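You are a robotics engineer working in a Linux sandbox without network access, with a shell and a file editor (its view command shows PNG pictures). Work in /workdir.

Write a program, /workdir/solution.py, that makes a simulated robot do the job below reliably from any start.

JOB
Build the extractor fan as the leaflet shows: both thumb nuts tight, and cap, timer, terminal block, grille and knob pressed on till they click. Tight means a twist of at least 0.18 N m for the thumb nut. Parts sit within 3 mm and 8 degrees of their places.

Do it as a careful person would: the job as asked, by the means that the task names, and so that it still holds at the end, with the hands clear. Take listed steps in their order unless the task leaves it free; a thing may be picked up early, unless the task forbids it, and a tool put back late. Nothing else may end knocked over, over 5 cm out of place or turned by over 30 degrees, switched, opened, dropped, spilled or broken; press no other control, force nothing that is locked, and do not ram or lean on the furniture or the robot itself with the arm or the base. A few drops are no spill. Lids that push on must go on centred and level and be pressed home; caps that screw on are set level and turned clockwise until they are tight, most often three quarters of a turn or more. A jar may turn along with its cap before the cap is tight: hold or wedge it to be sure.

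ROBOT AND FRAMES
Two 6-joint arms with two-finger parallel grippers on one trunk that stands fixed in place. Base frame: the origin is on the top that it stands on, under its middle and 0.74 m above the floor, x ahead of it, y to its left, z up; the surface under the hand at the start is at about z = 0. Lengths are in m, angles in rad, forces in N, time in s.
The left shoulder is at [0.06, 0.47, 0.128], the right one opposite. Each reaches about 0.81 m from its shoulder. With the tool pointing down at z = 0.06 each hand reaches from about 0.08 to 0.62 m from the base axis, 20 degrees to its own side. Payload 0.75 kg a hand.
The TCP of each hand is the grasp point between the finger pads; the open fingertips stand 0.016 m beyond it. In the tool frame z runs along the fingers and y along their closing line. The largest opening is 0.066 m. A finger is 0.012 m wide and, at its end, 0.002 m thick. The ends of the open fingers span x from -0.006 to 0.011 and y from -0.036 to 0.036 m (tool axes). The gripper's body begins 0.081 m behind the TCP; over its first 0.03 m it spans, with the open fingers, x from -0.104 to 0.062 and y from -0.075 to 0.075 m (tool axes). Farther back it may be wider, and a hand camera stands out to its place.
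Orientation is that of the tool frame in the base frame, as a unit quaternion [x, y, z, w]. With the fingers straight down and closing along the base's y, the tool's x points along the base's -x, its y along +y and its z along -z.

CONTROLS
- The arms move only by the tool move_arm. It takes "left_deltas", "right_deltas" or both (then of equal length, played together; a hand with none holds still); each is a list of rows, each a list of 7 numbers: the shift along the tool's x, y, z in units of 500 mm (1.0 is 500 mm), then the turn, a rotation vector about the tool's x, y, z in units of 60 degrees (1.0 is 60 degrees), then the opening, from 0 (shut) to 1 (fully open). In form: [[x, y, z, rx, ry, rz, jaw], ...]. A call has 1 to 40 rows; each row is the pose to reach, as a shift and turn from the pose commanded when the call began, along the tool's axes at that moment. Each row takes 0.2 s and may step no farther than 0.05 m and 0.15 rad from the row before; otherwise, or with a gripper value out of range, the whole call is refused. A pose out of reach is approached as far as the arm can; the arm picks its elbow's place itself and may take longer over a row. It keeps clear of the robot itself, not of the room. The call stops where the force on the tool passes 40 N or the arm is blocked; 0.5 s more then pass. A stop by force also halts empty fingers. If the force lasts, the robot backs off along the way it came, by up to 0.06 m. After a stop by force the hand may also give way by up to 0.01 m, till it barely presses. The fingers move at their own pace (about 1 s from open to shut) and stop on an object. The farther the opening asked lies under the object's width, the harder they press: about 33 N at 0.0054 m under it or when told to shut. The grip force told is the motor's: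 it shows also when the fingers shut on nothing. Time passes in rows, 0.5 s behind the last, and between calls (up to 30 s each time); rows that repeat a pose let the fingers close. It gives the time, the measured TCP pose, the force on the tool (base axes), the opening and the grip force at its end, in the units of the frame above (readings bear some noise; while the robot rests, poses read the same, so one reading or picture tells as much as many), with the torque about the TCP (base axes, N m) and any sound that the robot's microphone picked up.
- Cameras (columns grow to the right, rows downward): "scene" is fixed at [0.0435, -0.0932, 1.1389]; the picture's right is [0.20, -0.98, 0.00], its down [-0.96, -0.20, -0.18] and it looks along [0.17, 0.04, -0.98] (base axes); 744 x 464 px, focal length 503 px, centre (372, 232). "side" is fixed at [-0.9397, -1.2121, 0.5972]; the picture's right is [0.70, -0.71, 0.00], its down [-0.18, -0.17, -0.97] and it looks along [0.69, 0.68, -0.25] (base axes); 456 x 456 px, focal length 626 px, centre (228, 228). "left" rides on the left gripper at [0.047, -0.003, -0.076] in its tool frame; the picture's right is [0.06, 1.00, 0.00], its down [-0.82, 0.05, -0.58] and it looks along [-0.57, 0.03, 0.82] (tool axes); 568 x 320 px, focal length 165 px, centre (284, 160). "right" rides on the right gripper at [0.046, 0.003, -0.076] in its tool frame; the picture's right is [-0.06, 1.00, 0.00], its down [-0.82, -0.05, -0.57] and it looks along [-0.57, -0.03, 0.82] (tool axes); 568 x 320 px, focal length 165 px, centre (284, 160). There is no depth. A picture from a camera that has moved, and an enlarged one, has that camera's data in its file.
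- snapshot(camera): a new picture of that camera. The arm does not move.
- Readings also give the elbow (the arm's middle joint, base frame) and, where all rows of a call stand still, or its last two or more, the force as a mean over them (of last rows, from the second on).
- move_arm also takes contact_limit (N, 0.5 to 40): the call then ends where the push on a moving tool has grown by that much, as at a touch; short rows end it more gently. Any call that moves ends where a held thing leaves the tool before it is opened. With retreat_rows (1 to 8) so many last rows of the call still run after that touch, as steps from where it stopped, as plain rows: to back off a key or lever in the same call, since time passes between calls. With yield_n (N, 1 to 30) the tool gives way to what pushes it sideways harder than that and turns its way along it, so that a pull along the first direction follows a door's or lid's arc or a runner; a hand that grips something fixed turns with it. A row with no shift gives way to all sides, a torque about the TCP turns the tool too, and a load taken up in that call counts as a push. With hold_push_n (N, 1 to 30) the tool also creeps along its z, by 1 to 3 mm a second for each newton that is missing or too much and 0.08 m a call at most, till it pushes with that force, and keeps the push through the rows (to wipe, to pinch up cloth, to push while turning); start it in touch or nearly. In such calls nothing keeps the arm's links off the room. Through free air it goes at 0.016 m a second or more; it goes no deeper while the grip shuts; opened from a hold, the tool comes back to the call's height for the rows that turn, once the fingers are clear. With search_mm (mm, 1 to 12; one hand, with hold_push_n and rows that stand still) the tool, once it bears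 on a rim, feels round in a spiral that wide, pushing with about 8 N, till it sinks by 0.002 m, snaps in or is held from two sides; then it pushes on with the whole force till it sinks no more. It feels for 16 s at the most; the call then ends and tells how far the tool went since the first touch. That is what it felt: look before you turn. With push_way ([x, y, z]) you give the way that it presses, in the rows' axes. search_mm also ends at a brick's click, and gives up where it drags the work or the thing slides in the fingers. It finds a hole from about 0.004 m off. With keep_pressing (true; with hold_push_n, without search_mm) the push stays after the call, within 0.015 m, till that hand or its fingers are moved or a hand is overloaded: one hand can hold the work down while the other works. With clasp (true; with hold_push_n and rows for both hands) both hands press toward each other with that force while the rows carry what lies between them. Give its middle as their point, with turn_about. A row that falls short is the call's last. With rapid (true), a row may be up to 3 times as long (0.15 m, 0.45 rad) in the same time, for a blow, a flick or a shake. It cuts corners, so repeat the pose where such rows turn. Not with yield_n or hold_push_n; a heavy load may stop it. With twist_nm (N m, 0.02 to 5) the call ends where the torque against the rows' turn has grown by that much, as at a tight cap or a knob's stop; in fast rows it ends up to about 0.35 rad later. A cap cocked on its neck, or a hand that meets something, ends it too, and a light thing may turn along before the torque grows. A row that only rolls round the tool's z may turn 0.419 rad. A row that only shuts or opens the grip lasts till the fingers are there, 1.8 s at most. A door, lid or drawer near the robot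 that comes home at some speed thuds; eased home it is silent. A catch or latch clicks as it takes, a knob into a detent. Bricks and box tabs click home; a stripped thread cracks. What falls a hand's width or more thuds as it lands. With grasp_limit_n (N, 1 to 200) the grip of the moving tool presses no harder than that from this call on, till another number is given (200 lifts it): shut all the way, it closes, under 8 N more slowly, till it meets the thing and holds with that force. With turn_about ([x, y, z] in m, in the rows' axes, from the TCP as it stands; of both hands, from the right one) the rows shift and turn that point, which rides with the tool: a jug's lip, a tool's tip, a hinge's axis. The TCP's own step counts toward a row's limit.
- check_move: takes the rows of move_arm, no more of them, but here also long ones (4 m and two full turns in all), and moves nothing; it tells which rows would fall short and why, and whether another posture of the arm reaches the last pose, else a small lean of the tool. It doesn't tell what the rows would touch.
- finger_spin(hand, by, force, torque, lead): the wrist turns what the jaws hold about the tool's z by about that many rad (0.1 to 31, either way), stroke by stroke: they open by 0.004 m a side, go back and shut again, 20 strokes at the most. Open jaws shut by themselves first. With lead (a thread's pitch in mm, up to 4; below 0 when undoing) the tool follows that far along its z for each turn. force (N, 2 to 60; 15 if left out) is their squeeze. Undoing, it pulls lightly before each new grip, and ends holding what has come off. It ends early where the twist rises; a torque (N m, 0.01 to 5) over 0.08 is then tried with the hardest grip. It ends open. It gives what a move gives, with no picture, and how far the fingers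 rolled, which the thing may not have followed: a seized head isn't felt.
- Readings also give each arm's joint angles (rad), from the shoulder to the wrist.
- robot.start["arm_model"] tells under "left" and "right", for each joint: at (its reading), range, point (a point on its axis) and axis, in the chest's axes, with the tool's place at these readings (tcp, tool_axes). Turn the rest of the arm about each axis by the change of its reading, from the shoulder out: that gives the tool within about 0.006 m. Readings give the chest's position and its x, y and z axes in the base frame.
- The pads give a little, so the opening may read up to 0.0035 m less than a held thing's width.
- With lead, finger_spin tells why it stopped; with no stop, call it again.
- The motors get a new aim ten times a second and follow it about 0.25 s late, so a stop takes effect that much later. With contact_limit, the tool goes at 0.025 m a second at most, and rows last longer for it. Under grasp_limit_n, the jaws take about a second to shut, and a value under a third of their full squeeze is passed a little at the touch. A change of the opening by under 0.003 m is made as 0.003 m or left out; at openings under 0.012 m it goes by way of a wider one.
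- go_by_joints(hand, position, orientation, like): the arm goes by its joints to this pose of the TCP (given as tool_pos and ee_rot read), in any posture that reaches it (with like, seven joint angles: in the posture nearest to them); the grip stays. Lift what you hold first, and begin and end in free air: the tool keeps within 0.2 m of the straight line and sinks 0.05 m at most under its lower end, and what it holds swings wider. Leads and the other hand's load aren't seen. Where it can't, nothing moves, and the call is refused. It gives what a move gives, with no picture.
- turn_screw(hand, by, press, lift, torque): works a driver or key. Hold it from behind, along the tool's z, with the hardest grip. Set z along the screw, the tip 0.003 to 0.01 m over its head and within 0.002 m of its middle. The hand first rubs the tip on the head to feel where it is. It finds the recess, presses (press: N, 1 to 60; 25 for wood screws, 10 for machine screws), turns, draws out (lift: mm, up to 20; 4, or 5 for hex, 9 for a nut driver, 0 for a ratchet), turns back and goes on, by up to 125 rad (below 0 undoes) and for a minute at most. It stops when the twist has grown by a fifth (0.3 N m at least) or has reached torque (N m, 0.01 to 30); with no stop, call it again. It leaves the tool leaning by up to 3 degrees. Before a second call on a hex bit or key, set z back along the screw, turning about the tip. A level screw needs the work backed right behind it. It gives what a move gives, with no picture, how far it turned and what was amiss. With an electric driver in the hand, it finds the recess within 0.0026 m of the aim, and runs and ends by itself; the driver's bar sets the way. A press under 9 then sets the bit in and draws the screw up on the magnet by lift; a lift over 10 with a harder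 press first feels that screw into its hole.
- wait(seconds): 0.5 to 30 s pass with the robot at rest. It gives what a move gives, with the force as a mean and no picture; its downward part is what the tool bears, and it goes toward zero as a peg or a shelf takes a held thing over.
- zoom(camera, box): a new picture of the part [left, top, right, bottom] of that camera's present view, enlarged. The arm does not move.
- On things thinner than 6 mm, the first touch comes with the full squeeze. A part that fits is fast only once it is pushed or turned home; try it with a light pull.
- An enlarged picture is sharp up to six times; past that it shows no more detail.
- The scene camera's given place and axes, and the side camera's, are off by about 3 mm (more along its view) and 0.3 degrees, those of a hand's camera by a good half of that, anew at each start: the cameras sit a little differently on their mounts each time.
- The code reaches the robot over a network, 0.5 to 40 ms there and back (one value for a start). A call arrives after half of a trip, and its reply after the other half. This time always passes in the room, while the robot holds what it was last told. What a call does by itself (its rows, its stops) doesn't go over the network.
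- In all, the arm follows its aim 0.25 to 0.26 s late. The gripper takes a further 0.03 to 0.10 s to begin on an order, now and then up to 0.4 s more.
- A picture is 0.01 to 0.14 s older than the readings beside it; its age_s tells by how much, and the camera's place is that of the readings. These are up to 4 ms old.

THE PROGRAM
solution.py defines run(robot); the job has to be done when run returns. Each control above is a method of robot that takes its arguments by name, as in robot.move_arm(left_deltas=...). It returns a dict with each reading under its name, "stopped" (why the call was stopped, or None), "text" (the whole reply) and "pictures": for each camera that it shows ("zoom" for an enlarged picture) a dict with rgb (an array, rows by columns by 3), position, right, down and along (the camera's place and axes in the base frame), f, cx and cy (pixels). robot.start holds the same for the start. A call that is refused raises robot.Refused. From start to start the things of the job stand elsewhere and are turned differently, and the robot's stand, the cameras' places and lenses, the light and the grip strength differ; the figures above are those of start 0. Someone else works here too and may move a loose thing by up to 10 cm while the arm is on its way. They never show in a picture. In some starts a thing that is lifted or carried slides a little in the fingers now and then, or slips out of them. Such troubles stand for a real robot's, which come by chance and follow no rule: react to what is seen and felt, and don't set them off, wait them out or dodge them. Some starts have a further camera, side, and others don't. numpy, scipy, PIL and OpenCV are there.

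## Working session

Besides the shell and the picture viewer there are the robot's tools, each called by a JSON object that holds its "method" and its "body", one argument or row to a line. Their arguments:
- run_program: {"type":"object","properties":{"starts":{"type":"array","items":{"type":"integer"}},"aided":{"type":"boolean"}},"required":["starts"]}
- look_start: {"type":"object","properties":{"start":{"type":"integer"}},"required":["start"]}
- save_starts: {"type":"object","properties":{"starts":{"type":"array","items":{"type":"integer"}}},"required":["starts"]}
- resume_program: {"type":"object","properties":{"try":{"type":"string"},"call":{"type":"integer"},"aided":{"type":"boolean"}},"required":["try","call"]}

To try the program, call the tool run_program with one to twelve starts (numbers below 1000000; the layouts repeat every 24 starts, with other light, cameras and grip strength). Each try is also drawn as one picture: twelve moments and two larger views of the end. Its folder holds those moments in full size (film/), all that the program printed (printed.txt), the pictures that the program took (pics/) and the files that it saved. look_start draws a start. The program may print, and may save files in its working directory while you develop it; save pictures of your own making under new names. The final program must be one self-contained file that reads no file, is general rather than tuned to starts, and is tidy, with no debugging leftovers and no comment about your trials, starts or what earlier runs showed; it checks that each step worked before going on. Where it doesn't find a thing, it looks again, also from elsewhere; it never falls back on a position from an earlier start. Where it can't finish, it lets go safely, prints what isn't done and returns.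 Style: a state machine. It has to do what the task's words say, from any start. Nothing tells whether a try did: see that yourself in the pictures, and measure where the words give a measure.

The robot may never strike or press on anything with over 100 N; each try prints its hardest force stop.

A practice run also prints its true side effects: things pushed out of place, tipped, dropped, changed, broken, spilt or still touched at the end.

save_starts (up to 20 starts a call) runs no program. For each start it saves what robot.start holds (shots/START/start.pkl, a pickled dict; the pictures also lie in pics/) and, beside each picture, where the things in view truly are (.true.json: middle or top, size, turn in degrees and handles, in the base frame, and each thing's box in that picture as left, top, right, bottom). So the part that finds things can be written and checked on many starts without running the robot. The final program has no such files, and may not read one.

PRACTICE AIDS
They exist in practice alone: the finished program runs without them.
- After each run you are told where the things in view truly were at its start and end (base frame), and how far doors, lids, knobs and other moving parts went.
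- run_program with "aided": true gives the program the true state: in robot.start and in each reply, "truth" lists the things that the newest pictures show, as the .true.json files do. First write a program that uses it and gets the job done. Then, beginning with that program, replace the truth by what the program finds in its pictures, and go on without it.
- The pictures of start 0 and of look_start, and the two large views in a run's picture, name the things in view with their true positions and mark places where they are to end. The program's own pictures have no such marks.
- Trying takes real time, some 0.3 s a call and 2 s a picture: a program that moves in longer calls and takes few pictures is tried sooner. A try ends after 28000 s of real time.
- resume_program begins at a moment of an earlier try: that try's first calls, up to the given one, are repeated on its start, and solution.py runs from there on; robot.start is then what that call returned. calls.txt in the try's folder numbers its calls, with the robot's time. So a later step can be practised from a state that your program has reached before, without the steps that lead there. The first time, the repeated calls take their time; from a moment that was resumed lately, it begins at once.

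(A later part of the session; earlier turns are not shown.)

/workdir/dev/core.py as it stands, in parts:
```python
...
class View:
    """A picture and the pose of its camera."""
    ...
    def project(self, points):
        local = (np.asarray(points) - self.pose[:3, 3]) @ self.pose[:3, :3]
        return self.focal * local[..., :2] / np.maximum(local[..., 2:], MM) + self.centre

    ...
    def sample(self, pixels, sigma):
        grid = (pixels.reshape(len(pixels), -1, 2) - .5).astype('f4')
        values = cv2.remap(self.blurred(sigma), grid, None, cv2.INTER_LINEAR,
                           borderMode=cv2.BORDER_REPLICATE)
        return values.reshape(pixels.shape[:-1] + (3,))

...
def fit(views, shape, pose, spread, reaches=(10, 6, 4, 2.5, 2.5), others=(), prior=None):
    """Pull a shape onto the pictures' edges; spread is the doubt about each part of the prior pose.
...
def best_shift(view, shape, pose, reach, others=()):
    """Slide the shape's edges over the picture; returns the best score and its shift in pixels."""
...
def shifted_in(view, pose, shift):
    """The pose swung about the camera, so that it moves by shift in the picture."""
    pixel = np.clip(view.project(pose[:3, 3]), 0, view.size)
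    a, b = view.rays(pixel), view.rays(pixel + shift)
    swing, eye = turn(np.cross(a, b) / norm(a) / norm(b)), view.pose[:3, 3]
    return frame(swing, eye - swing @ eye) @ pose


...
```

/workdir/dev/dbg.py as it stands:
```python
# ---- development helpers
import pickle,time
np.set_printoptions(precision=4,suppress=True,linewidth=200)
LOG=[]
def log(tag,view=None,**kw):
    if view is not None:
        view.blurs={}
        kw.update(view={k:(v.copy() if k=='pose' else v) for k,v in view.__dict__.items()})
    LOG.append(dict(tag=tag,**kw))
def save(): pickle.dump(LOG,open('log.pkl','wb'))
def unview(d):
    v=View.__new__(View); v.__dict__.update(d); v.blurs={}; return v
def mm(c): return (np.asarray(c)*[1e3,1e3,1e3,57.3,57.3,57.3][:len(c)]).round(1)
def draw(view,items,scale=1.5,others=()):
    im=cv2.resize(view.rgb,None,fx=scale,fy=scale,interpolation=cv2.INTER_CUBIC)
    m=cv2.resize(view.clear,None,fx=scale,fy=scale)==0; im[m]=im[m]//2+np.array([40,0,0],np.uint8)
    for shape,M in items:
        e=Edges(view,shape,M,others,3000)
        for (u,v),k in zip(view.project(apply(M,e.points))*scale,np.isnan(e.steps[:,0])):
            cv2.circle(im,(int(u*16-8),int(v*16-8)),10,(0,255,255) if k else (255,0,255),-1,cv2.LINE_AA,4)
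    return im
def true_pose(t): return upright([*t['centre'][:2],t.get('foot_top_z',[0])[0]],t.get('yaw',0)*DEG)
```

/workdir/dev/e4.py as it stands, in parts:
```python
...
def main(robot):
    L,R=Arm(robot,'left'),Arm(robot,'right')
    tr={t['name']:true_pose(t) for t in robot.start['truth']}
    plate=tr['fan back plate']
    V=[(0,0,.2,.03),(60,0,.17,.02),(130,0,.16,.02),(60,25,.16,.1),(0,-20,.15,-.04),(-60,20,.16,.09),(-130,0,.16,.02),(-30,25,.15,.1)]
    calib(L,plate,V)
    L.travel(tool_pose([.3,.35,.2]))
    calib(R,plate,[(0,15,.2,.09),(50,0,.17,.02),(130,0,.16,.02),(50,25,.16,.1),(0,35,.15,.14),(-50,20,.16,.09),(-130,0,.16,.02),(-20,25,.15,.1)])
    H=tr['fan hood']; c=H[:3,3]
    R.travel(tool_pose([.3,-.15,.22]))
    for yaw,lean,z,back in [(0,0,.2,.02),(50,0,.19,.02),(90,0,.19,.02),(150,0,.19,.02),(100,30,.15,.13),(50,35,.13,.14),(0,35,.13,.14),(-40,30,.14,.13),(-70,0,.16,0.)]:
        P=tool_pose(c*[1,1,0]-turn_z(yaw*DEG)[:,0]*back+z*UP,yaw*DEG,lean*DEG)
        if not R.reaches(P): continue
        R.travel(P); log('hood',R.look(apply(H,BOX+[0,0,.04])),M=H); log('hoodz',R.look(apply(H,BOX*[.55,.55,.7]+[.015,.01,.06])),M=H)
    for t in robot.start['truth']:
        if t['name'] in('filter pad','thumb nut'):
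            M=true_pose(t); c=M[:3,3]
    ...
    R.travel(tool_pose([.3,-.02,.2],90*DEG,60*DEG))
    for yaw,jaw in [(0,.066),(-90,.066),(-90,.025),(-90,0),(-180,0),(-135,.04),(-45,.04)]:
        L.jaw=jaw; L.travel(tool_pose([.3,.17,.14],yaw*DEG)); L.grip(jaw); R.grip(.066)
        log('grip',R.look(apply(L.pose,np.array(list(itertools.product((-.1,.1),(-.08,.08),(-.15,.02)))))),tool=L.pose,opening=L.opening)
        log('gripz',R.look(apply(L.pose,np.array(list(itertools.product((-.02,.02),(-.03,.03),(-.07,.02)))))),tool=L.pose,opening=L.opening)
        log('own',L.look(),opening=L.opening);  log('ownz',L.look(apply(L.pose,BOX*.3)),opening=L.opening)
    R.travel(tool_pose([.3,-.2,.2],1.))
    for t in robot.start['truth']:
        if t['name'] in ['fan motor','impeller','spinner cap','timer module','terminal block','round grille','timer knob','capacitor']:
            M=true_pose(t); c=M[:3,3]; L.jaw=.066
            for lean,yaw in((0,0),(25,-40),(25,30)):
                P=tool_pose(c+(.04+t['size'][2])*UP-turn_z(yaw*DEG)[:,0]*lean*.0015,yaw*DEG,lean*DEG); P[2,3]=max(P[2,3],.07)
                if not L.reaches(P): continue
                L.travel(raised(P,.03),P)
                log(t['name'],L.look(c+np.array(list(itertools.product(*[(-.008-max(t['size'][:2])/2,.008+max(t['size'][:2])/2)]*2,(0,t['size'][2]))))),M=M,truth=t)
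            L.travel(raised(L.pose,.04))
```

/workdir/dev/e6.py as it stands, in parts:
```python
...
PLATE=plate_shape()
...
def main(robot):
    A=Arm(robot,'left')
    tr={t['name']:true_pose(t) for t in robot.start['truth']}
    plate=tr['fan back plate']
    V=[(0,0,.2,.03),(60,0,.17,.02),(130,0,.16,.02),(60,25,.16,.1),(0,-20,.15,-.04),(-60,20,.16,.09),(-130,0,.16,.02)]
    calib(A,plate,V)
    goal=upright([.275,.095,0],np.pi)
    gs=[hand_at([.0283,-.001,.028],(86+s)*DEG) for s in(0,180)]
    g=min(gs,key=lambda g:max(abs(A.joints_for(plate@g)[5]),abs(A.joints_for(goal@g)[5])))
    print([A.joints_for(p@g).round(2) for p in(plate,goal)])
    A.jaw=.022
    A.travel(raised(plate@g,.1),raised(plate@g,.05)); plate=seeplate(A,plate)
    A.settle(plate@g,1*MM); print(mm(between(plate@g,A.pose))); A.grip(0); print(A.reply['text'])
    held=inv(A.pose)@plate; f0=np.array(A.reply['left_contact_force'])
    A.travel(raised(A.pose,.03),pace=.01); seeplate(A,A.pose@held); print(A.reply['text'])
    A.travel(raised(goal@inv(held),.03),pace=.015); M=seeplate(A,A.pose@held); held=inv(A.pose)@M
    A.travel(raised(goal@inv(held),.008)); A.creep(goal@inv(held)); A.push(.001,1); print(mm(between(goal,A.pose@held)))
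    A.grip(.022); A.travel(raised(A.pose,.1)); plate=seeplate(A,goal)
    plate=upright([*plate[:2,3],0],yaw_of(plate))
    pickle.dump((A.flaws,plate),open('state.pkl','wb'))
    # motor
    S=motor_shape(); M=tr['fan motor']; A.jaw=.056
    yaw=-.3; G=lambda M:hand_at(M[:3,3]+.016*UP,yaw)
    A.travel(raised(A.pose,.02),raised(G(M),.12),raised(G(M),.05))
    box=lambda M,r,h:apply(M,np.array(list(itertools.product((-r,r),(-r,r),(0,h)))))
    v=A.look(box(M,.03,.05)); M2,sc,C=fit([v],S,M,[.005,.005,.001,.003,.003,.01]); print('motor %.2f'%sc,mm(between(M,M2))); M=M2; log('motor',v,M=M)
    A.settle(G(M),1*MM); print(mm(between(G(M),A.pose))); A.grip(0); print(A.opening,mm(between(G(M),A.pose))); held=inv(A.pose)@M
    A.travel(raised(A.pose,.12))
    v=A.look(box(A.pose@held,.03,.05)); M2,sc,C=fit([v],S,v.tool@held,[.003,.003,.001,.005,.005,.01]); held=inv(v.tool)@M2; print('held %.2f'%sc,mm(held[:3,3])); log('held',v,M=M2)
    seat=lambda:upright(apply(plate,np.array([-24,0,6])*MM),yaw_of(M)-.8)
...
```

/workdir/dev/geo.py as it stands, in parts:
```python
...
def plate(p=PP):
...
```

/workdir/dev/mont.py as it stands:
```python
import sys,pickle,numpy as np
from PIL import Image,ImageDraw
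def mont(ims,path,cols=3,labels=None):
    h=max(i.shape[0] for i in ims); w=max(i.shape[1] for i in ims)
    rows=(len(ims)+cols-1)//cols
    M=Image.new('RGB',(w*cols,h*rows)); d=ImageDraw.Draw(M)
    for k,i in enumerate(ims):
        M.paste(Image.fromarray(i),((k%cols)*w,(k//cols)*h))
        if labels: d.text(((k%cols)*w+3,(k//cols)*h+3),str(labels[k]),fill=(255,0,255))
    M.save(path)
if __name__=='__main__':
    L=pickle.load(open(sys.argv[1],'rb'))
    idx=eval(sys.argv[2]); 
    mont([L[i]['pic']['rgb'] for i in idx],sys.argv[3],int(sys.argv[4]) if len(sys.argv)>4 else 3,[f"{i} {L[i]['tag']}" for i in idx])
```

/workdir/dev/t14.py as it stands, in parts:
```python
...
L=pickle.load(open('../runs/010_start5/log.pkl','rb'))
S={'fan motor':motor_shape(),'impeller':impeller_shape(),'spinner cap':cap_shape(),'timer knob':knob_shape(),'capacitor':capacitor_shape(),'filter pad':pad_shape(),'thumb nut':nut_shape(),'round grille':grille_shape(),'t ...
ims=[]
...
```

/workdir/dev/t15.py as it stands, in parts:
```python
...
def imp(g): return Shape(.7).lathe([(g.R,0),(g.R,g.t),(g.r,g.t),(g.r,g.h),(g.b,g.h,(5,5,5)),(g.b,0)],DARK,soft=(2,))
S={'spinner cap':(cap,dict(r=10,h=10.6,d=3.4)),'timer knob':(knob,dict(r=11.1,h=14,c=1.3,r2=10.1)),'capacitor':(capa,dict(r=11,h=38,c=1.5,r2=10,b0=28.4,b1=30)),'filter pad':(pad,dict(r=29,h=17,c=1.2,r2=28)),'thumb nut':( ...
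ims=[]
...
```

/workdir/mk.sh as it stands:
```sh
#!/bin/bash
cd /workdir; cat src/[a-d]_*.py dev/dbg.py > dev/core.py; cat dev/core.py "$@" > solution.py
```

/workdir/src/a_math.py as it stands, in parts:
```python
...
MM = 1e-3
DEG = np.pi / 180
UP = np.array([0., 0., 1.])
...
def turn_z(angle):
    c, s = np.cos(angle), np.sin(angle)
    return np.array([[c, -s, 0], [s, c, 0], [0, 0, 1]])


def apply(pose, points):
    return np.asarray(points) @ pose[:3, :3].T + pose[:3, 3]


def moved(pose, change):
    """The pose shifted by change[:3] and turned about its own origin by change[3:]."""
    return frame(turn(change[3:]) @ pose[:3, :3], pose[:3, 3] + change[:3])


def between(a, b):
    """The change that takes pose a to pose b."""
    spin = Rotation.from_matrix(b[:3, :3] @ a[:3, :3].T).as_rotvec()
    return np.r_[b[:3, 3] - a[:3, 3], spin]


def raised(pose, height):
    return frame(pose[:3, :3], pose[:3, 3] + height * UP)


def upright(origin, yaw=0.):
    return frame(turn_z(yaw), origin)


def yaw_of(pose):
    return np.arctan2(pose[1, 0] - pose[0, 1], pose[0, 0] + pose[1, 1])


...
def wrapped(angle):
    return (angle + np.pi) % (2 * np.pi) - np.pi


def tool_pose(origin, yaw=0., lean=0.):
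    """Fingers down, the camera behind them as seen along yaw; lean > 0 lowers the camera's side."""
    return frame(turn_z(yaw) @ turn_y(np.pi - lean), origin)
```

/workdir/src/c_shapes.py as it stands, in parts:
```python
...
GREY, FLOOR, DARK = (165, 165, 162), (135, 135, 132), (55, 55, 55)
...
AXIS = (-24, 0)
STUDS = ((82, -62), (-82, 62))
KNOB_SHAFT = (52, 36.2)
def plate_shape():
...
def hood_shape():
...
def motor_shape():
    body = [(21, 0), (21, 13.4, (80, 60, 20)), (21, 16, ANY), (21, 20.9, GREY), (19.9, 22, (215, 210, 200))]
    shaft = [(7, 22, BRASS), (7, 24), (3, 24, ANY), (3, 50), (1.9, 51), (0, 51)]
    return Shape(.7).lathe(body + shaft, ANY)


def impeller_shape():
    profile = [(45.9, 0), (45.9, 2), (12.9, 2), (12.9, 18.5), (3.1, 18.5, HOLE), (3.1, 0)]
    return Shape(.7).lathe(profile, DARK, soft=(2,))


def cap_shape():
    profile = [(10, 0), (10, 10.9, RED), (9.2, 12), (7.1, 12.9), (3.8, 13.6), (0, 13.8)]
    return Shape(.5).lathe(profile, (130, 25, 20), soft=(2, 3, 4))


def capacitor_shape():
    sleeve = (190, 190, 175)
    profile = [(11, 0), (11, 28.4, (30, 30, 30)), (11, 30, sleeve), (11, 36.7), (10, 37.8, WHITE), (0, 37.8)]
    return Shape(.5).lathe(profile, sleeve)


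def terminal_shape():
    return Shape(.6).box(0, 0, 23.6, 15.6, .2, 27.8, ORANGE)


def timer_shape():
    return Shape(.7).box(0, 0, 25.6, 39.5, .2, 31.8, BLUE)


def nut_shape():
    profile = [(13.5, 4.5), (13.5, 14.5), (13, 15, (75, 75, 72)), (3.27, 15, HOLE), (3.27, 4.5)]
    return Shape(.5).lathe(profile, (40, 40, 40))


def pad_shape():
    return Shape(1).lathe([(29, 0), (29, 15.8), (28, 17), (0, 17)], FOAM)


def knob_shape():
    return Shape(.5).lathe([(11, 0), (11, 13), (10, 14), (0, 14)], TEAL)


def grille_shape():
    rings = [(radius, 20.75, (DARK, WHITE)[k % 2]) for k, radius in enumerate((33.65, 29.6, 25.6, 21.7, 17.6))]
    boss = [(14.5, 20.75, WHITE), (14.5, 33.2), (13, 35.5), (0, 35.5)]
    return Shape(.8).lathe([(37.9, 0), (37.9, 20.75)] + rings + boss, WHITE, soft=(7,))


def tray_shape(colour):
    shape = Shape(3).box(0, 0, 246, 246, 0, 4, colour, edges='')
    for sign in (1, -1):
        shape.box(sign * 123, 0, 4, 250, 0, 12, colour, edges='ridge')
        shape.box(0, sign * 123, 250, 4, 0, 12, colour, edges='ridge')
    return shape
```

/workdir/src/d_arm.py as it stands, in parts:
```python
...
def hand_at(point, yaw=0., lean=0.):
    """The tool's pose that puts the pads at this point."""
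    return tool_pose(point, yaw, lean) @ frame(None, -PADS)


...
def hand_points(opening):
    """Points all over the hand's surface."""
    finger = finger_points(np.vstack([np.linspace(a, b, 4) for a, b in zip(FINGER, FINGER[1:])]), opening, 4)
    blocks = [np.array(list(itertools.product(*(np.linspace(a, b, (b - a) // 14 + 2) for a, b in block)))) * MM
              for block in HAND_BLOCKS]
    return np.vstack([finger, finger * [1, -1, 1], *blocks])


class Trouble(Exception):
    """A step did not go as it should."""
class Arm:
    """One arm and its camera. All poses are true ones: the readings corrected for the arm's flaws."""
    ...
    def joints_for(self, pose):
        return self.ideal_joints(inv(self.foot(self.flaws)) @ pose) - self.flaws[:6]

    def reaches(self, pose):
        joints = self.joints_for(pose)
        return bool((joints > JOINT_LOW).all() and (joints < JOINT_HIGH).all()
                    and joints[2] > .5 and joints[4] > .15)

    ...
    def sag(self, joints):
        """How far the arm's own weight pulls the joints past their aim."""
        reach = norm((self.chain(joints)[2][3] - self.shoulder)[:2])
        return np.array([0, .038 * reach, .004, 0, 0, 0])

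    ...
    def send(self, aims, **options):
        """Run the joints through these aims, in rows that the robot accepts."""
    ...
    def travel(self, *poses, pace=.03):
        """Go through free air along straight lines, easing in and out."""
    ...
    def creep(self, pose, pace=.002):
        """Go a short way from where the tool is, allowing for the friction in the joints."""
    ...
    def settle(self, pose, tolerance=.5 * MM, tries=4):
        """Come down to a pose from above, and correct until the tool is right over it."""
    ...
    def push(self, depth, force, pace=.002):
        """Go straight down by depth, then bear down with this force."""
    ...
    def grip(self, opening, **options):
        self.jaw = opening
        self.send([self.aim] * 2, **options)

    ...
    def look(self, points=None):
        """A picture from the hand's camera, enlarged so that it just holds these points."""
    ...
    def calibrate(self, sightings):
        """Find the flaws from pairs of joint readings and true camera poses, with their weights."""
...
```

View /tmp/a.png

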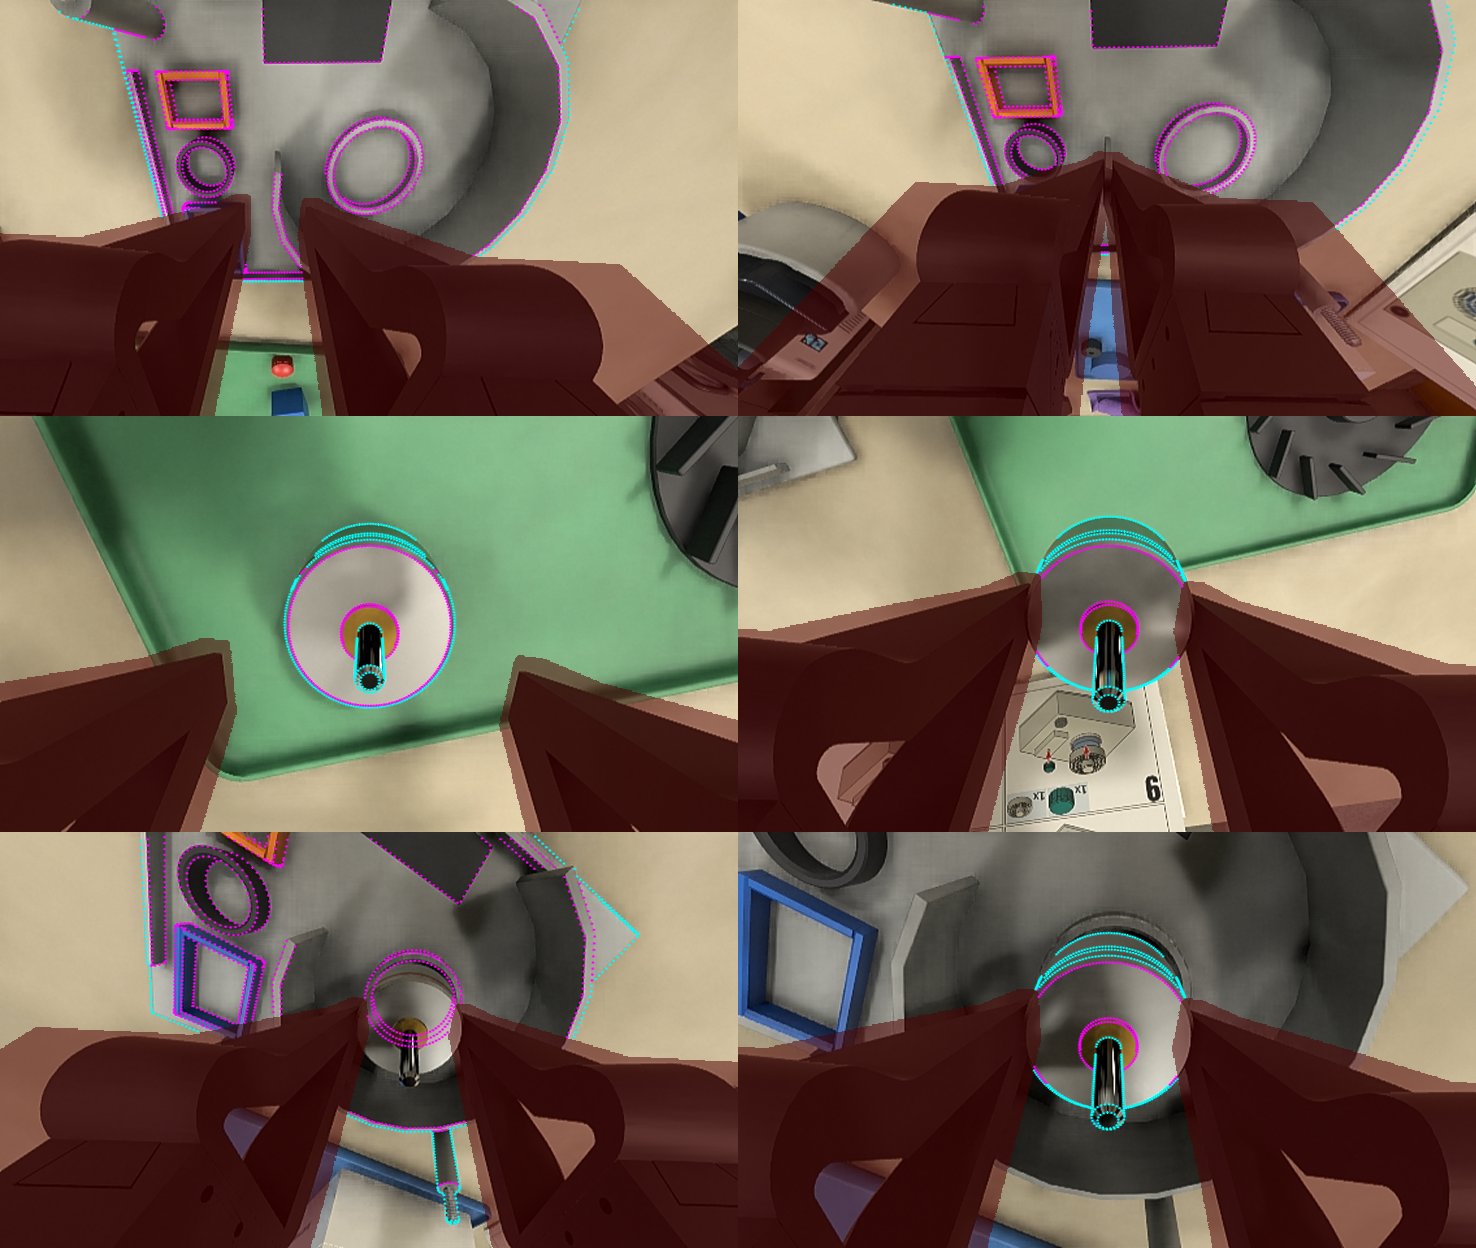

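```bash
cd /workdir; cat > src/e_parts.py <<'E'
# ---------------------------------------------------------------- what is known of the things

class Part:
    """A thing, and where it is: on the table, in a hand or on another part (sizes given in mm).

    pinch: the height at which it is gripped. seat: its place on the back plate. entry: how far above
    that it meets its socket or shaft. press: the push that it needs (N). square: it is not round."""

    def __init__(self, name, shape, size, pinch=0, seat=(0, 0, 0), entry=0, press=0, square=False):
        self.name, self.shape, self.size = name, shape, np.array(size) * MM
        self.pinch, self.seat, self.entry = pinch * MM, np.array(seat) * MM, entry * MM
        self.press, self.square = press, square
        self.host, self.local = None, None

    @property
    def pose(self):
        return self.local if self.host is None else self.host.pose @ self.local

    def put(self, pose, host=None):
        self.host, self.local = host, pose if host is None else inv(host.pose) @ pose

    @property
    def middle(self):
        return apply(self.pose, self.size * UP / 2)

    def corners(self, margin=0.):
        signs = np.array(list(itertools.product((-1, 1), repeat=3)))
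        return apply(self.pose, signs * (self.size / 2 + margin) + self.size * UP / 2)

    def distance(self, points, limit):
        """The least distance between the part and these points, up to limit."""
        local = apply(inv(self.pose), points)
        local = local[(np.abs(local - self.size * UP / 2) < self.size / 2 + limit).all(1)]
        return min(self.shape.distance(local).min(), limit) if len(local) else limit


def fan_parts():
    """The fan's parts, in the leaflet's order."""
    return [
        Part('back plate', plate_shape(), (200, 160, 80), square=True),
        Part('motor', motor_shape(), (42, 42, 51), 16, (*AXIS, 6), 7.1),
        Part('impeller', impeller_shape(), (92, 92, 19), 11, (*AXIS, 30), 27),
        Part('cap', cap_shape(), (20, 20, 14), 8.5, (*AXIS, 48.5), 8.5, press=20),
        Part('terminal block', terminal_shape(), (24, 16, 28), 19, (66, -33, 6), 8.1, press=20, square=True),
        Part('capacitor', capacitor_shape(), (22, 22, 38), 27, (66, -2, 6), 10.2),
        Part('timer', timer_shape(), (26, 40, 32), 21, (66, 43, 6), 8.1, press=20, square=True),
        Part('hood', hood_shape(), (200, 160, 85), 70, (0, 0, 6), 15, square=True),
        Part('first nut', nut_shape(), (27, 27, 15), 10, (*STUDS[0], 68), 12),
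        Part('second nut', nut_shape(), (27, 27, 15), 10, (*STUDS[1], 68), 12),
        Part('filter pad', pad_shape(), (58, 58, 17), 15, (*AXIS, 68), 7),
        Part('knob', knob_shape(), (22, 22, 14), 8.5, (*KNOB_SHAFT, 82), 9, press=20),
        Part('grille', grille_shape(), (76, 76, 35.5), 29.5, (*AXIS, 68), 7, press=20),
    ]


E
cat > dev/e7.py <<'E'
SAFE=.15
NAMES={'fan back plate':'back plate','fan motor':'motor','spinner cap':'cap','timer module':'timer','fan hood':'hood','timer knob':'knob','round grille':'grille'}
class Job:
    def __init__(self,robot):
        self.robot=robot; self.left,self.right=Arm(robot,'left'),Arm(robot,'right')
        self.parts={p.name:p for p in fan_parts()}; self.plate=self.parts['back plate']; self.fixtures=[]
        nuts=['first nut','second nut']
        for t in robot.start['truth']:
            n=NAMES.get(t['name'],t['name'])
            if n=='thumb nut' and nuts: n=nuts.pop(0)
            if n in self.parts: self.parts[n].put(true_pose(t))
            if 'tray' in n: p=Part('tray',tray_shape(GREY),(250,250,12)); p.put(upright([*t['centre'][:2],0],t['yaw']*DEG)); self.fixtures.append(p)
    def things(self,*skip): return [p for p in [*self.parts.values(),*self.fixtures] if p.local is not None and p not in skip]
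    def clearance(self,points,*skip,limit=.012):
        return min([limit,points[:,2].min()]+[p.distance(points,limit) for p in self.things(*skip)])
    def others(self,part): return [(p.shape,p.pose) for p in self.things(part) if norm(p.middle-part.middle)<.16]
    def choose(self,arm,poses,opening,*skip):
        best=None
        for pose in poses:
            if not(arm.reaches(pose) and arm.reaches(self.above(pose))): continue
            points=apply(pose,hand_points(opening)); points=points[points[:,2]>.012+pose[2,3]-.03]
            gap=min(p.distance(points,.012) for p in self.things(*skip) if p.name!='tray')
            merit=gap/MM-abs(arm.joints_for(pose)[5])*.8
            if best is None or merit>best[0]: best=merit,pose,gap
        if best is None: raise Trouble('no way to reach it')
        print('  gap %.1f j6 %.1f'%(best[2]/MM,arm.joints_for(best[1])[5]))
        return best[1]
    def above(self,pose): return raised(pose,max(SAFE-pose[2,3],0))
    def fly(self,arm,pose): arm.travel(self.above(arm.pose),self.above(pose),pose)
    def measure(self,arm,part,doubt=(.005,.005,.002,.003,.003,.05),view=None):
        view=view or arm.look(part.corners(.008)); before=part.pose
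        M,sc,C=fit([view],part.shape,before,doubt,others=self.others(part))
        print('  %s %.2f'%(part.name,sc),mm(between(before,M))); log(part.name,view,M=M)
        part.put(M,part.host); return sc
    def pick(self,arm,part):
        yaws=(90,270) if part.square else range(0,360,15); opening=min(part.size[0] if part.size[0]<.06 else .028,.054)+.012
        grasp=self.choose(arm,[part.pose@hand_at(part.pinch*UP,y*DEG) for y in yaws],opening,part); local=inv(part.pose)@grasp
        arm.jaw=opening; self.fly(arm,raised(grasp,max(.04,part.size[2]-part.pinch+.02))); self.measure(arm,part)
        grasp=part.pose@local; arm.settle(grasp,MM); arm.grip(0); print('  gripped',arm.opening,mm(between(grasp,arm.pose)))
        part.put(part.pose,arm); arm.travel(raised(arm.pose,.03),pace=.01); self.measure(arm,part,(.003,.003,.001,.005,.005,.03))
    def insert(self,arm,part,seat=None,host=None):
        host=host or self.plate
        seat=part.seat if seat is None else seat
        yaws=(0,180) if part.square else range(0,360,15); opening=round(arm.opening+.008,3)
        tool=self.choose(arm,[host.pose@upright(seat,y*DEG)@inv(part.local) for y in yaws],opening,part,*[p for p in self.things() if p.name in('impeller','motor')])
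        goal=inv(host.pose)@tool@part.local
        self.fly(arm,raised(tool,part.entry+.016))
        for k,off in enumerate([(0,0),(0,0),(.8,0),(-.8,0),(0,.8),(0,-.8)]):
            self.measure(arm,host); self.measure(arm,part,(.003,.003,.001,.005,.005,.03))
            S=host.pose@goal; T=moved(S,np.r_[off,0,0,0,0]*MM)@inv(part.local)
            arm.settle(raised(T,part.entry+.003)); print('  over',mm(between(S,part.pose)))
            arm.push(arm.pose[2,3]-T[2,3]-part.entry+.004,2); e=between(S,part.pose); print('  in',mm(e))
            if e[2]<part.entry-.0015: break
            arm.travel(raised(T,part.entry+.016),pace=.005)
        arm.sounds=''
        arm.push(max(e[2],0),3); print('  down',mm(between(S,part.pose)),arm.reply['left_contact_force'],sounds(arm))
        if part.press:
            for f in range(6):
                arm.push(0,5); print('  press',mm(between(S,part.pose)),arm.reply['left_contact_force'],sounds(arm))
                if 'click' in arm.sounds: break
            self.measure(arm,part,(.003,.003,.003,.005,.005,.03))
            arm.send([arm.joints-arm.sag(arm.joints)]*2)
        part.put(part.pose,host); arm.grip(opening); arm.travel(raised(arm.pose,.04),pace=.01)
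        self.measure(arm,host); self.measure(arm,part,(.003,.003,.003,.01,.01,.03)); print('  at',mm(part.local[:3,3]))
def sounds(arm): return [l for l in arm.sounds.split('\n') if l and not l.startswith(('left','right','t:','chest'))]
def calib(arm,plate,views):
    S=[]; PLATE=plate.shape; plate=plate.pose
    BOX=np.array(list(itertools.product((-.11,.11),(-.09,.09),(0,.03))))
    for k,(yaw,lean,z,back) in enumerate(views):
        for pull in np.arange(0,.2,.02):
            c=plate[:3,3]; d=c-arm.shoulder; a=np.arctan2(d[1],d[0])
            p=c-turn_z(a+yaw*DEG)[:,0]*back-turn_z(a)[:,0]*pull+z*UP
            P=tool_pose(p,a+yaw*DEG,lean*DEG)
            if arm.reaches(raised(P,.02)): break
        arm.travel(P)
        v=arm.look(apply(plate,BOX*(1.2 if k<2 else 1)))
        M=plate
        if k<3:
            best=max(((*best_shift(v,PLATE,M,45 if k==0 else 25),M) for M in [moved(plate,np.array([0,0,dz,0,0,a])) for a in((-.1,-.05,0,.05,.1) if k==0 else(0,)) for dz in(-.012,0,.012)]),key=lambda x:x[0])
            M=shifted_in(v,best[2],best[1])
        M,sc,C=fit([v],PLATE,M,[.02]*3+[.1]*3,(8,6,4,2.5,2.5))
        W=inv(np.linalg.cholesky(C+np.diag(np.square([.0003]*3+[.0025]*3))))
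        S.append((v.joints,inv(v.pose)@M,plate,W)); r=arm.calibrate(S)
    print(arm.side,r.round(1))
def run(robot):
    try: main(robot)
    finally: save()
def main(robot):
    J=Job(robot); A=J.left; plate=J.plate
    calib(A,plate,[(0,0,.2,.03),(60,0,.17,.02),(130,0,.16,.02),(60,25,.16,.1),(0,-20,.15,-.04),(-60,20,.16,.09),(-130,0,.16,.02)])
    goal=upright([.275,.095,0],np.pi)
    gs=[hand_at([.0283,-.001,.028],(86+s)*DEG) for s in(0,180)]
    g=min(gs,key=lambda g:max(abs(A.joints_for(plate.pose@g)[5]),abs(A.joints_for(goal@g)[5])))
    A.jaw=.022; J.fly(A,raised(plate.pose@g,.05)); J.measure(A,plate)
    A.settle(plate.pose@g,MM); A.grip(0); plate.put(plate.pose,A); start=plate.pose
    A.travel(raised(A.pose,.02),pace=.01); J.measure(A,plate,(.005,.005,.005,.03,.03,.05))
    turnby=-A.sign*(A.joints_for(goal@g)-A.joints)@[1,0,0,0,0,-1]*-1
    print('turn',turnby,wrapped(np.pi-yaw_of(start)))
    turnby=wrapped(np.pi-yaw_of(start))
    A.travel(*[upright(start[:3,3]+t*(goal-start)[:3,3]+.02*UP,yaw_of(start)+t*turnby)@inv(plate.local) for t in(.33,.67,1)],pace=.02); J.measure(A,plate,(.005,.005,.005,.03,.03,.05))
    A.creep(raised(goal@inv(plate.local),.002)); A.push(.002,1); plate.put(upright([*plate.pose[:2,3],0],yaw_of(plate.pose)))
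    A.grip(.022); A.travel(raised(A.pose,.06)); J.measure(A,plate)
    P=J.parts
    for n in ['motor','impeller','cap','capacitor','timer']:
        print(n); J.pick(A,P[n])
        if n in('impeller','cap'): J.insert(A,P[n],np.r_[apply(P['motor'].local,[0,0,.05])[:2],P[n].seat[2]])
        else: J.insert(A,P[n])
E
sed -i 's/src\/\[a-d\]_/src\/[a-z]_/' mk.sh; ./mk.sh dev/e7.py; python -c "import solution"
```

```text
(no output)
```

{"method": "run_program", "body": {
  "starts": [5],
  "aided": true
}}

```text
start 5: the program ran to its end; ended at 244 s after 173 calls; force stops 0; side effects: none; picture: runs/013_start5/film.png
truly, at the start (base frame, m): fan back plate middle [0.29, 0.1, 0.04], turned -26.0 degrees; fan motor middle [0.439, 0.29, 0.03], turned -87.0 degrees; impeller middle [0.416, 0.423, 0.014], turned -87.0 degrees; capacitor middle [0.285, 0.274, 0.023], turned -87.0 degrees; fan hood middle [0.4, -0.175, 0.047], turned -90.0 degrees; filter pad middle [0.258, -0.24, 0.013], turned -90.0 degrees; spinner cap middle [0.382, 0.338, 0.011], turned -87.0 degrees; timer module middle [0.36, 0.277, 0.02], turned -87.0 degrees; terminal block middle [0.196, 0.296, 0.008], turned 95.0 degrees; thumb nut middle [0.24, -0.149, 0.012], turned 41.0 degrees; thumb nut middle [0.16, -0.101, 0.008], turned 24.0 degrees; round grille middle [0.292, 0.425, 0.022], turned -87.0 degrees; timer knob middle [0.313, 0.332, 0.011], turned -116.0 degrees; purple face cloth middle [0.347, -0.433, 0.018], its own corners [[0.353, -0.424, 0.003], [0.462, -0.379, 0.003], [0.301, -0.505, 0.003], [0.203, -0.389, 0.004]], 34% lying open; bathroom cleaner spray middle [0.437, -0.722, 0.25], turned -8.0 degrees; sanitiser spray middle [0.308, -0.731,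 0.25], turned -5.0 degrees
truly, at the end (base frame, m): fan back plate middle [0.274, 0.094, 0.04], turned -180.0 degrees; fan motor middle [0.298, 0.094, 0.031], turned -120.0 degrees; impeller middle [0.299, 0.094, 0.039], turned -135.0 degrees; capacitor middle [0.208, 0.096, 0.024], turned -135.0 degrees; fan hood middle [0.4, -0.175, 0.047], turned -90.0 degrees; filter pad middle [0.258, -0.24, 0.013], turned -90.0 degrees; spinner cap middle [0.298, 0.094, 0.055], turned -120.0 degrees; timer module middle [0.439, 0.317, 0.02], turned -86.0 degrees; terminal block middle [0.196, 0.296, 0.008], turned 95.0 degrees; thumb nut middle [0.24, -0.149, 0.012], turned 41.0 degrees; thumb nut middle [0.16, -0.101, 0.008], turned 24.0 degrees; round grille middle [0.292, 0.425, 0.022], turned -87.0 degrees; timer knob middle [0.313, 0.332, 0.011], turned -116.0 degrees; purple face cloth middle [0.347, -0.433, 0.018], its own corners [[0.353, -0.424, 0.003], [0.462, -0.379, 0.003], [0.301, -0.505, 0.003], [0.203, -0.389, 0.004]], 34% lying open; bathroom cleaner spray middle [0.437, -0.722, 0.25], turned -8.0 degrees; sanitiser spray middle [0.308, -0.731, 0.25], turned -5.0 degrees
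 -0.  -0. ]
  over [-0.4  0.4 11.   0.2  0.2 -0.2]
  in [ 0.8 -0.9  6.7 -0.2 -0.2 -0.2]
  down [ 0.4 -0.7  0.7 -0.2 -0.1 -0.2] [3.3, -4.3, 13.9] ['heard: snap']
  press [ 0.3 -0.7  0.6 -0.2 -0.1 -0.2] [1.8, -1.8, 19.0] ['heard: snapt: 157.0']
  press [ 0.4 -0.7  0.5 -0.2 -0.3 -0.1] [0.3, 0.0, 21.7] ['heard: snapt: 157.0']
  press [ 0.3 -0.6  0.4 -0.2 -0.3 -0.1] [0.9, -1.1, 26.2] ['heard: snapt: 157.0']
  press [-0.2 -0.2  0.1 -0.2 -0.3 -0.1] [0.5, 0.1, 27.4] ['heard: snapt: 157.0']
  press [-0.2  0.4 -3.1  0.1 -0.3 -0.3] [2.2, -4.4, 32.6] ['heard: snapt: 157.0']
  press [-0.4  0.5 -3.2  0.1 -0.2 -0.1] [1.6, -1.8, 38.9] ['heard: snapt: 157.0']
  cap 0.30 [-0.8 -0.4  2.2  0.  -0.  -0. ]
  back plate 0.63 [ 0.3  0.2 -0.   0.  -0.  -0. ]
  cap 0.86 [ 1.  -0.1  1.8 -0.3 -0.2 -0. ]
  at [-23.9  -0.   49.7]
capacitor
  gap 12.0 j6 0.0
  capacitor 0.62 [-0.3  0.3  1.5 -0.1 -0.1  0. ]
  gripped 0.0206 [-0.1 -0.8  0.5 -0.1 -0.2 -0.2]
  capacitor 0.55 [-0.  -0.8 -0.3  0.1 -0.1 -0.2]
  gap 11.5 j6 -0.3
  back plate 0.55 [-0.4 -0.2  0.3 -0.   0.   0.1]
  capacitor 0.53 [-0.1  0.3  0.2 -0.1 -0.1 -0. ]
  over [-0.1 -0.1 13.3 -0.1 -0.1  0.2]
  in [ 0.7 -3.1 11.  -0.7 -0.1  0. ]
  back plate 0.56 [ 0.2 -0.   0.1 -0.   0.   0. ]
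  capacitor 0.56 [ 0.3 -0.2  0.1  0.  -0.1  0. ]
  over [-2.   0.2 13.8 -0.4  0.3 -0.3]
  in [-0.7 -0.   6.7 -0.4  0.3  0. ]
  down [-0.2 -0.1  0.  -0.5  0.1  0. ] [2.2, -3.8, 13.4] []
  back plate 0.57 [ 0.  -0.1 -0.1 -0.   0.   0. ]
  capacitor 0.63 [-0.1  0.   0.5  0.3 -0.3 -0. ]
  at [66.3 -1.9  6.5]
timer
  gap 12.0 j6 0.7
  timer 0.00 [-0.4  0.7  0.  -0.   0.   0.3]
  gripped 0.0 [-0.2  0.7 -0.4 -0.4 -0.2 -0.2]
  timer 0.00 [-0.3  0.5 -0.   0.  -0.   0. ]
  gap 9.7 j6 -0.3
  back plate 0.64 [ 0.  -0.1 -0.  -0.  -0.  -0.1]
  timer 0.08 [ 0.5 -0.1 -0.2 -0.   0.  -0.8]
  over [-0.1  0.3  9.2 -0.  -0.2 -0.3]
  in [-0.3 -0.1  3.1 -0.  -0.2 -0.3]
  down [-1.1  2.3 -3.6  0.4  0.  -0.3] [0.8, -1.9, 1.8] []
  press [-2.2  3.9 -7.5  1.1  0.1 -0.3] [0.6, -1.4, 2.6] []
  press [ -3.5   7.5 -12.6   1.8   0.3  -0.1] [0.1, -0.1, 2.2] []
  press [ -4.2   9.6 -15.9   2.3   0.5  -0.4] [-1.6, 6.2, 6.3] []
  press [ -4.3   9.5 -16.    2.3   0.5  -0.4] [-0.9, 5.5, 13.5] []
  press [ -4.3   9.5 -16.    2.3   0.5  -0.4] [-0.8, 4.1, 19.2] []
  press [ -4.4   9.5 -16.1   2.3   0.5  -0.4] [2.1, -5.2, 27.1] []
  timer 0.27 [ 1.2 -0.1 -0.8  0.   0.   0.5]
  back plate 0.58 [-0.6  0.   0.2 -0.   0.  -0.2]
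  timer 0.27 [ 0.1  1.5  5.8 -0.1  0.3  0.2]
  at [68.8 32.1 -5. ]
```

```bash
cd /workdir; head -c 6000 runs/013_start5/printed.txt
```

```text
left [0.5 0.5 0.5 0.7 0.5 0.8 0.7]
  back plate 0.64 [-0.2  0.2 -0.1 -0.   0.   0.1]
  back plate 0.70 [ 0.4 -0.4  0.1 -0.1 -0.3  0.3]
turn -2.6807318904677078 -2.6891082439379765
  back plate 0.70 [-0.1 -0.3 -0.4  0.2 -0.   0. ]
  back plate 0.62 [-0.2  0.6  0.2  0.   0.   0.1]
motor
  gap 12.0 j6 0.0
  motor 0.52 [-0.2  1.2  0.9 -0.  -0.  -0. ]
  gripped 0.0409 [-0.1 -0.6 -0.4 -0.3 -0.   0. ]
  motor 0.51 [-0.2 -0.6 -0.3  0.  -0.1 -0.1]
  gap 2.7 j6 0.0
  back plate 0.58 [ 0.   0.2 -0.2 -0.   0.  -0. ]
  motor 0.49 [ 0.1  0.   0.1  0.1  0.  -0. ]
  over [ 0.8 -1.   9.4 -0.1 -0.1  0.1]
  in [ 0.1 -0.4  3.4 -0.1 -0.2  0.3]
  down [ 0.1 -0.3 -0.1 -0.  -0.3  0.3] [0.6, 0.3, 8.8] []
  back plate 0.58 [ 0.2  0.   0.1  0.   0.  -0. ]
  motor 0.51 [-0.2  0.1  0.5  0.   0.1  0. ]
  at [-24.    0.1   6.4]
impeller
  gap 12.0 j6 -0.0
  impeller 0.65 [ 0.1  0.6  0.9 -0.   0.   0. ]
  gripped 0.0248 [-0.3 -0.3 -0.5  0.1  0.3 -0.1]
  impeller 0.64 [-0.2 -0.4  0.6 -0.  -0.1  0. ]
  gap 12.0 j6 0.0
  back plate 0.59 [-0.3 -0.1 -0.1  0.   0.   0. ]
  impeller 0.55 [ 0.3 -0.1 -0.4  0.1  0.  -0. ]
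  over [ 0.2  0.1 28.5  0.1  0.  -0.3]
  in [ 0.6  0.5 23.4 -0.4  0.1 -0.3]
  down [ 0.7  0.2 -0.2 -0.5  0.2 -0.2] [-0.3, 0.2, 9.0] []
  back plate 0.61 [ 0.3  0.   0.  -0.   0.  -0.1]
  impeller 0.55 [-0.3 -0.2  0.9  0.7 -0.3 -0. ]
  at [-24.2   0.1  30.7]
cap
  gap 12.0 j6 -0.0
  cap 0.78 [-0.2  0.7  0.4 -0.  -0.1 -0.1]
  gripped 0.0188 [ 1.  -0.2  0.2 -0.3 -0.1  0.5]
  cap 0.75 [ 0.6  0.2 -0.1 -0.  -0.2 -0. ]
  gap 12.0 j6 0.0
  back plate 0.63 [-0.3 -0.2 -0.1 -0.   0.   0. ]
  cap 0.68 [-0.4 -0.3  0.7  0.  -0.  -0. ]
  over [-0.4  0.4 11.   0.2  0.2 -0.2]
  in [ 0.8 -0.9  6.7 -0.2 -0.2 -0.2]
  down [ 0.4 -0.7  0.7 -0.2 -0.1 -0.2] [3.3, -4.3, 13.9] ['heard: snap']
  press [ 0.3 -0.7  0.6 -0.2 -0.1 -0.2] [1.8, -1.8, 19.0] ['heard: snapt: 157.0']
  press [ 0.4 -0.7  0.5 -0.2 -0.3 -0.1] [0.3, 0.0, 21.7] ['heard: snapt: 157.0']
  press [ 0.3 -0.6  0.4 -0.2 -0.3 -0.1] [0.9, -1.1, 26.2] ['heard: snapt: 157.0']
  press [-0.2 -0.2  0.1 -0.2 -0.3 -0.1] [0.5, 0.1, 27.4] ['heard: snapt: 157.0']
  press [-0.2  0.4 -3.1  0.1 -0.3 -0.3] [2.2, -4.4, 32.6] ['heard: snapt: 157.0']
  press [-0.4  0.5 -3.2  0.1 -0.2 -0.1] [1.6, -1.8, 38.9] ['heard: snapt: 157.0']
  cap 0.30 [-0.8 -0.4  2.2  0.  -0.  -0. ]
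  back plate 0.63 [ 0.3  0.2 -0.   0.  -0.  -0. ]
  cap 0.86 [ 1.  -0.1  1.8 -0.3 -0.2 -0. ]
  at [-23.9  -0.   49.7]
capacitor
  gap 12.0 j6 0.0
  capacitor 0.62 [-0.3  0.3  1.5 -0.1 -0.1  0. ]
  gripped 0.0206 [-0.1 -0.8  0.5 -0.1 -0.2 -0.2]
  capacitor 0.55 [-0.  -0.8 -0.3  0.1 -0.1 -0.2]
  gap 11.5 j6 -0.3
  back plate 0.55 [-0.4 -0.2  0.3 -0.   0.   0.1]
  capacitor 0.53 [-0.1  0.3  0.2 -0.1 -0.1 -0. ]
  over [-0.1 -0.1 13.3 -0.1 -0.1  0.2]
  in [ 0.7 -3.1 11.  -0.7 -0.1  0. ]
  back plate 0.56 [ 0.2 -0.   0.1 -0.   0.   0. ]
  capacitor 0.56 [ 0.3 -0.2  0.1  0.  -0.1  0. ]
  over [-2.   0.2 13.8 -0.4  0.3 -0.3]
  in [-0.7 -0.   6.7 -0.4  0.3  0. ]
  down [-0.2 -0.1  0.  -0.5  0.1  0. ] [2.2, -3.8, 13.4] []
  back plate 0.57 [ 0.  -0.1 -0.1 -0.   0.   0. ]
  capacitor 0.63 [-0.1  0.   0.5  0.3 -0.3 -0. ]
  at [66.3 -1.9  6.5]
timer
  gap 12.0 j6 0.7
  timer 0.00 [-0.4  0.7  0.  -0.   0.   0.3]
  gripped 0.0 [-0.2  0.7 -0.4 -0.4 -0.2 -0.2]
  timer 0.00 [-0.3  0.5 -0.   0.  -0.   0. ]
  gap 9.7 j6 -0.3
  back plate 0.64 [ 0.  -0.1 -0.  -0.  -0.  -0.1]
  timer 0.08 [ 0.5 -0.1 -0.2 -0.   0.  -0.8]
  over [-0.1  0.3  9.2 -0.  -0.2 -0.3]
  in [-0.3 -0.1  3.1 -0.  -0.2 -0.3]
  down [-1.1  2.3 -3.6  0.4  0.  -0.3] [0.8, -1.9, 1.8] []
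  press [-2.2  3.9 -7.5  1.1  0.1 -0.3] [0.6, -1.4, 2.6] []
  press [ -3.5   7.5 -12.6   1.8   0.3  -0.1] [0.1, -0.1, 2.2] []
  press [ -4.2   9.6 -15.9   2.3   0.5  -0.4] [-1.6, 6.2, 6.3] []
  press [ -4.3   9.5 -16.    2.3   0.5  -0.4] [-0.9, 5.5, 13.5] []
  press [ -4.3   9.5 -16.    2.3   0.5  -0.4] [-0.8, 4.1, 19.2] []
  press [ -4.4   9.5 -16.1   2.3   0.5  -0.4] [2.1, -5.2, 27.1] []
  timer 0.27 [ 1.2 -0.1 -0.8  0.   0.   0.5]
  back plate 0.58 [-0.6  0.   0.2 -0.   0.  -0.2]
  timer 0.27 [ 0.1  1.5  5.8 -0.1  0.3  0.2]
  at [68.8 32.1 -5. ]
```

```bash
cd /workdir/dev; cat > t16.py <<'E'
from core import *
from mont import mont
ims=[]
for s in range(20):
    st=pickle.load(open(f'../shots/{s}/start.pkl','rb')); v=View(st['pictures']['scene'])
    X,Y=np.meshgrid(np.arange(.62,.0,-.0025),np.arange(.64,-.48,-.0025),indexing='ij')
    ims.append(v.sample(v.project(np.stack([X,Y,0*X],-1)),.3).astype('u1'))
mont(ims,'/tmp/a.png',4,list(range(20)))
E
python t16.py
```

```text
(no output)
```

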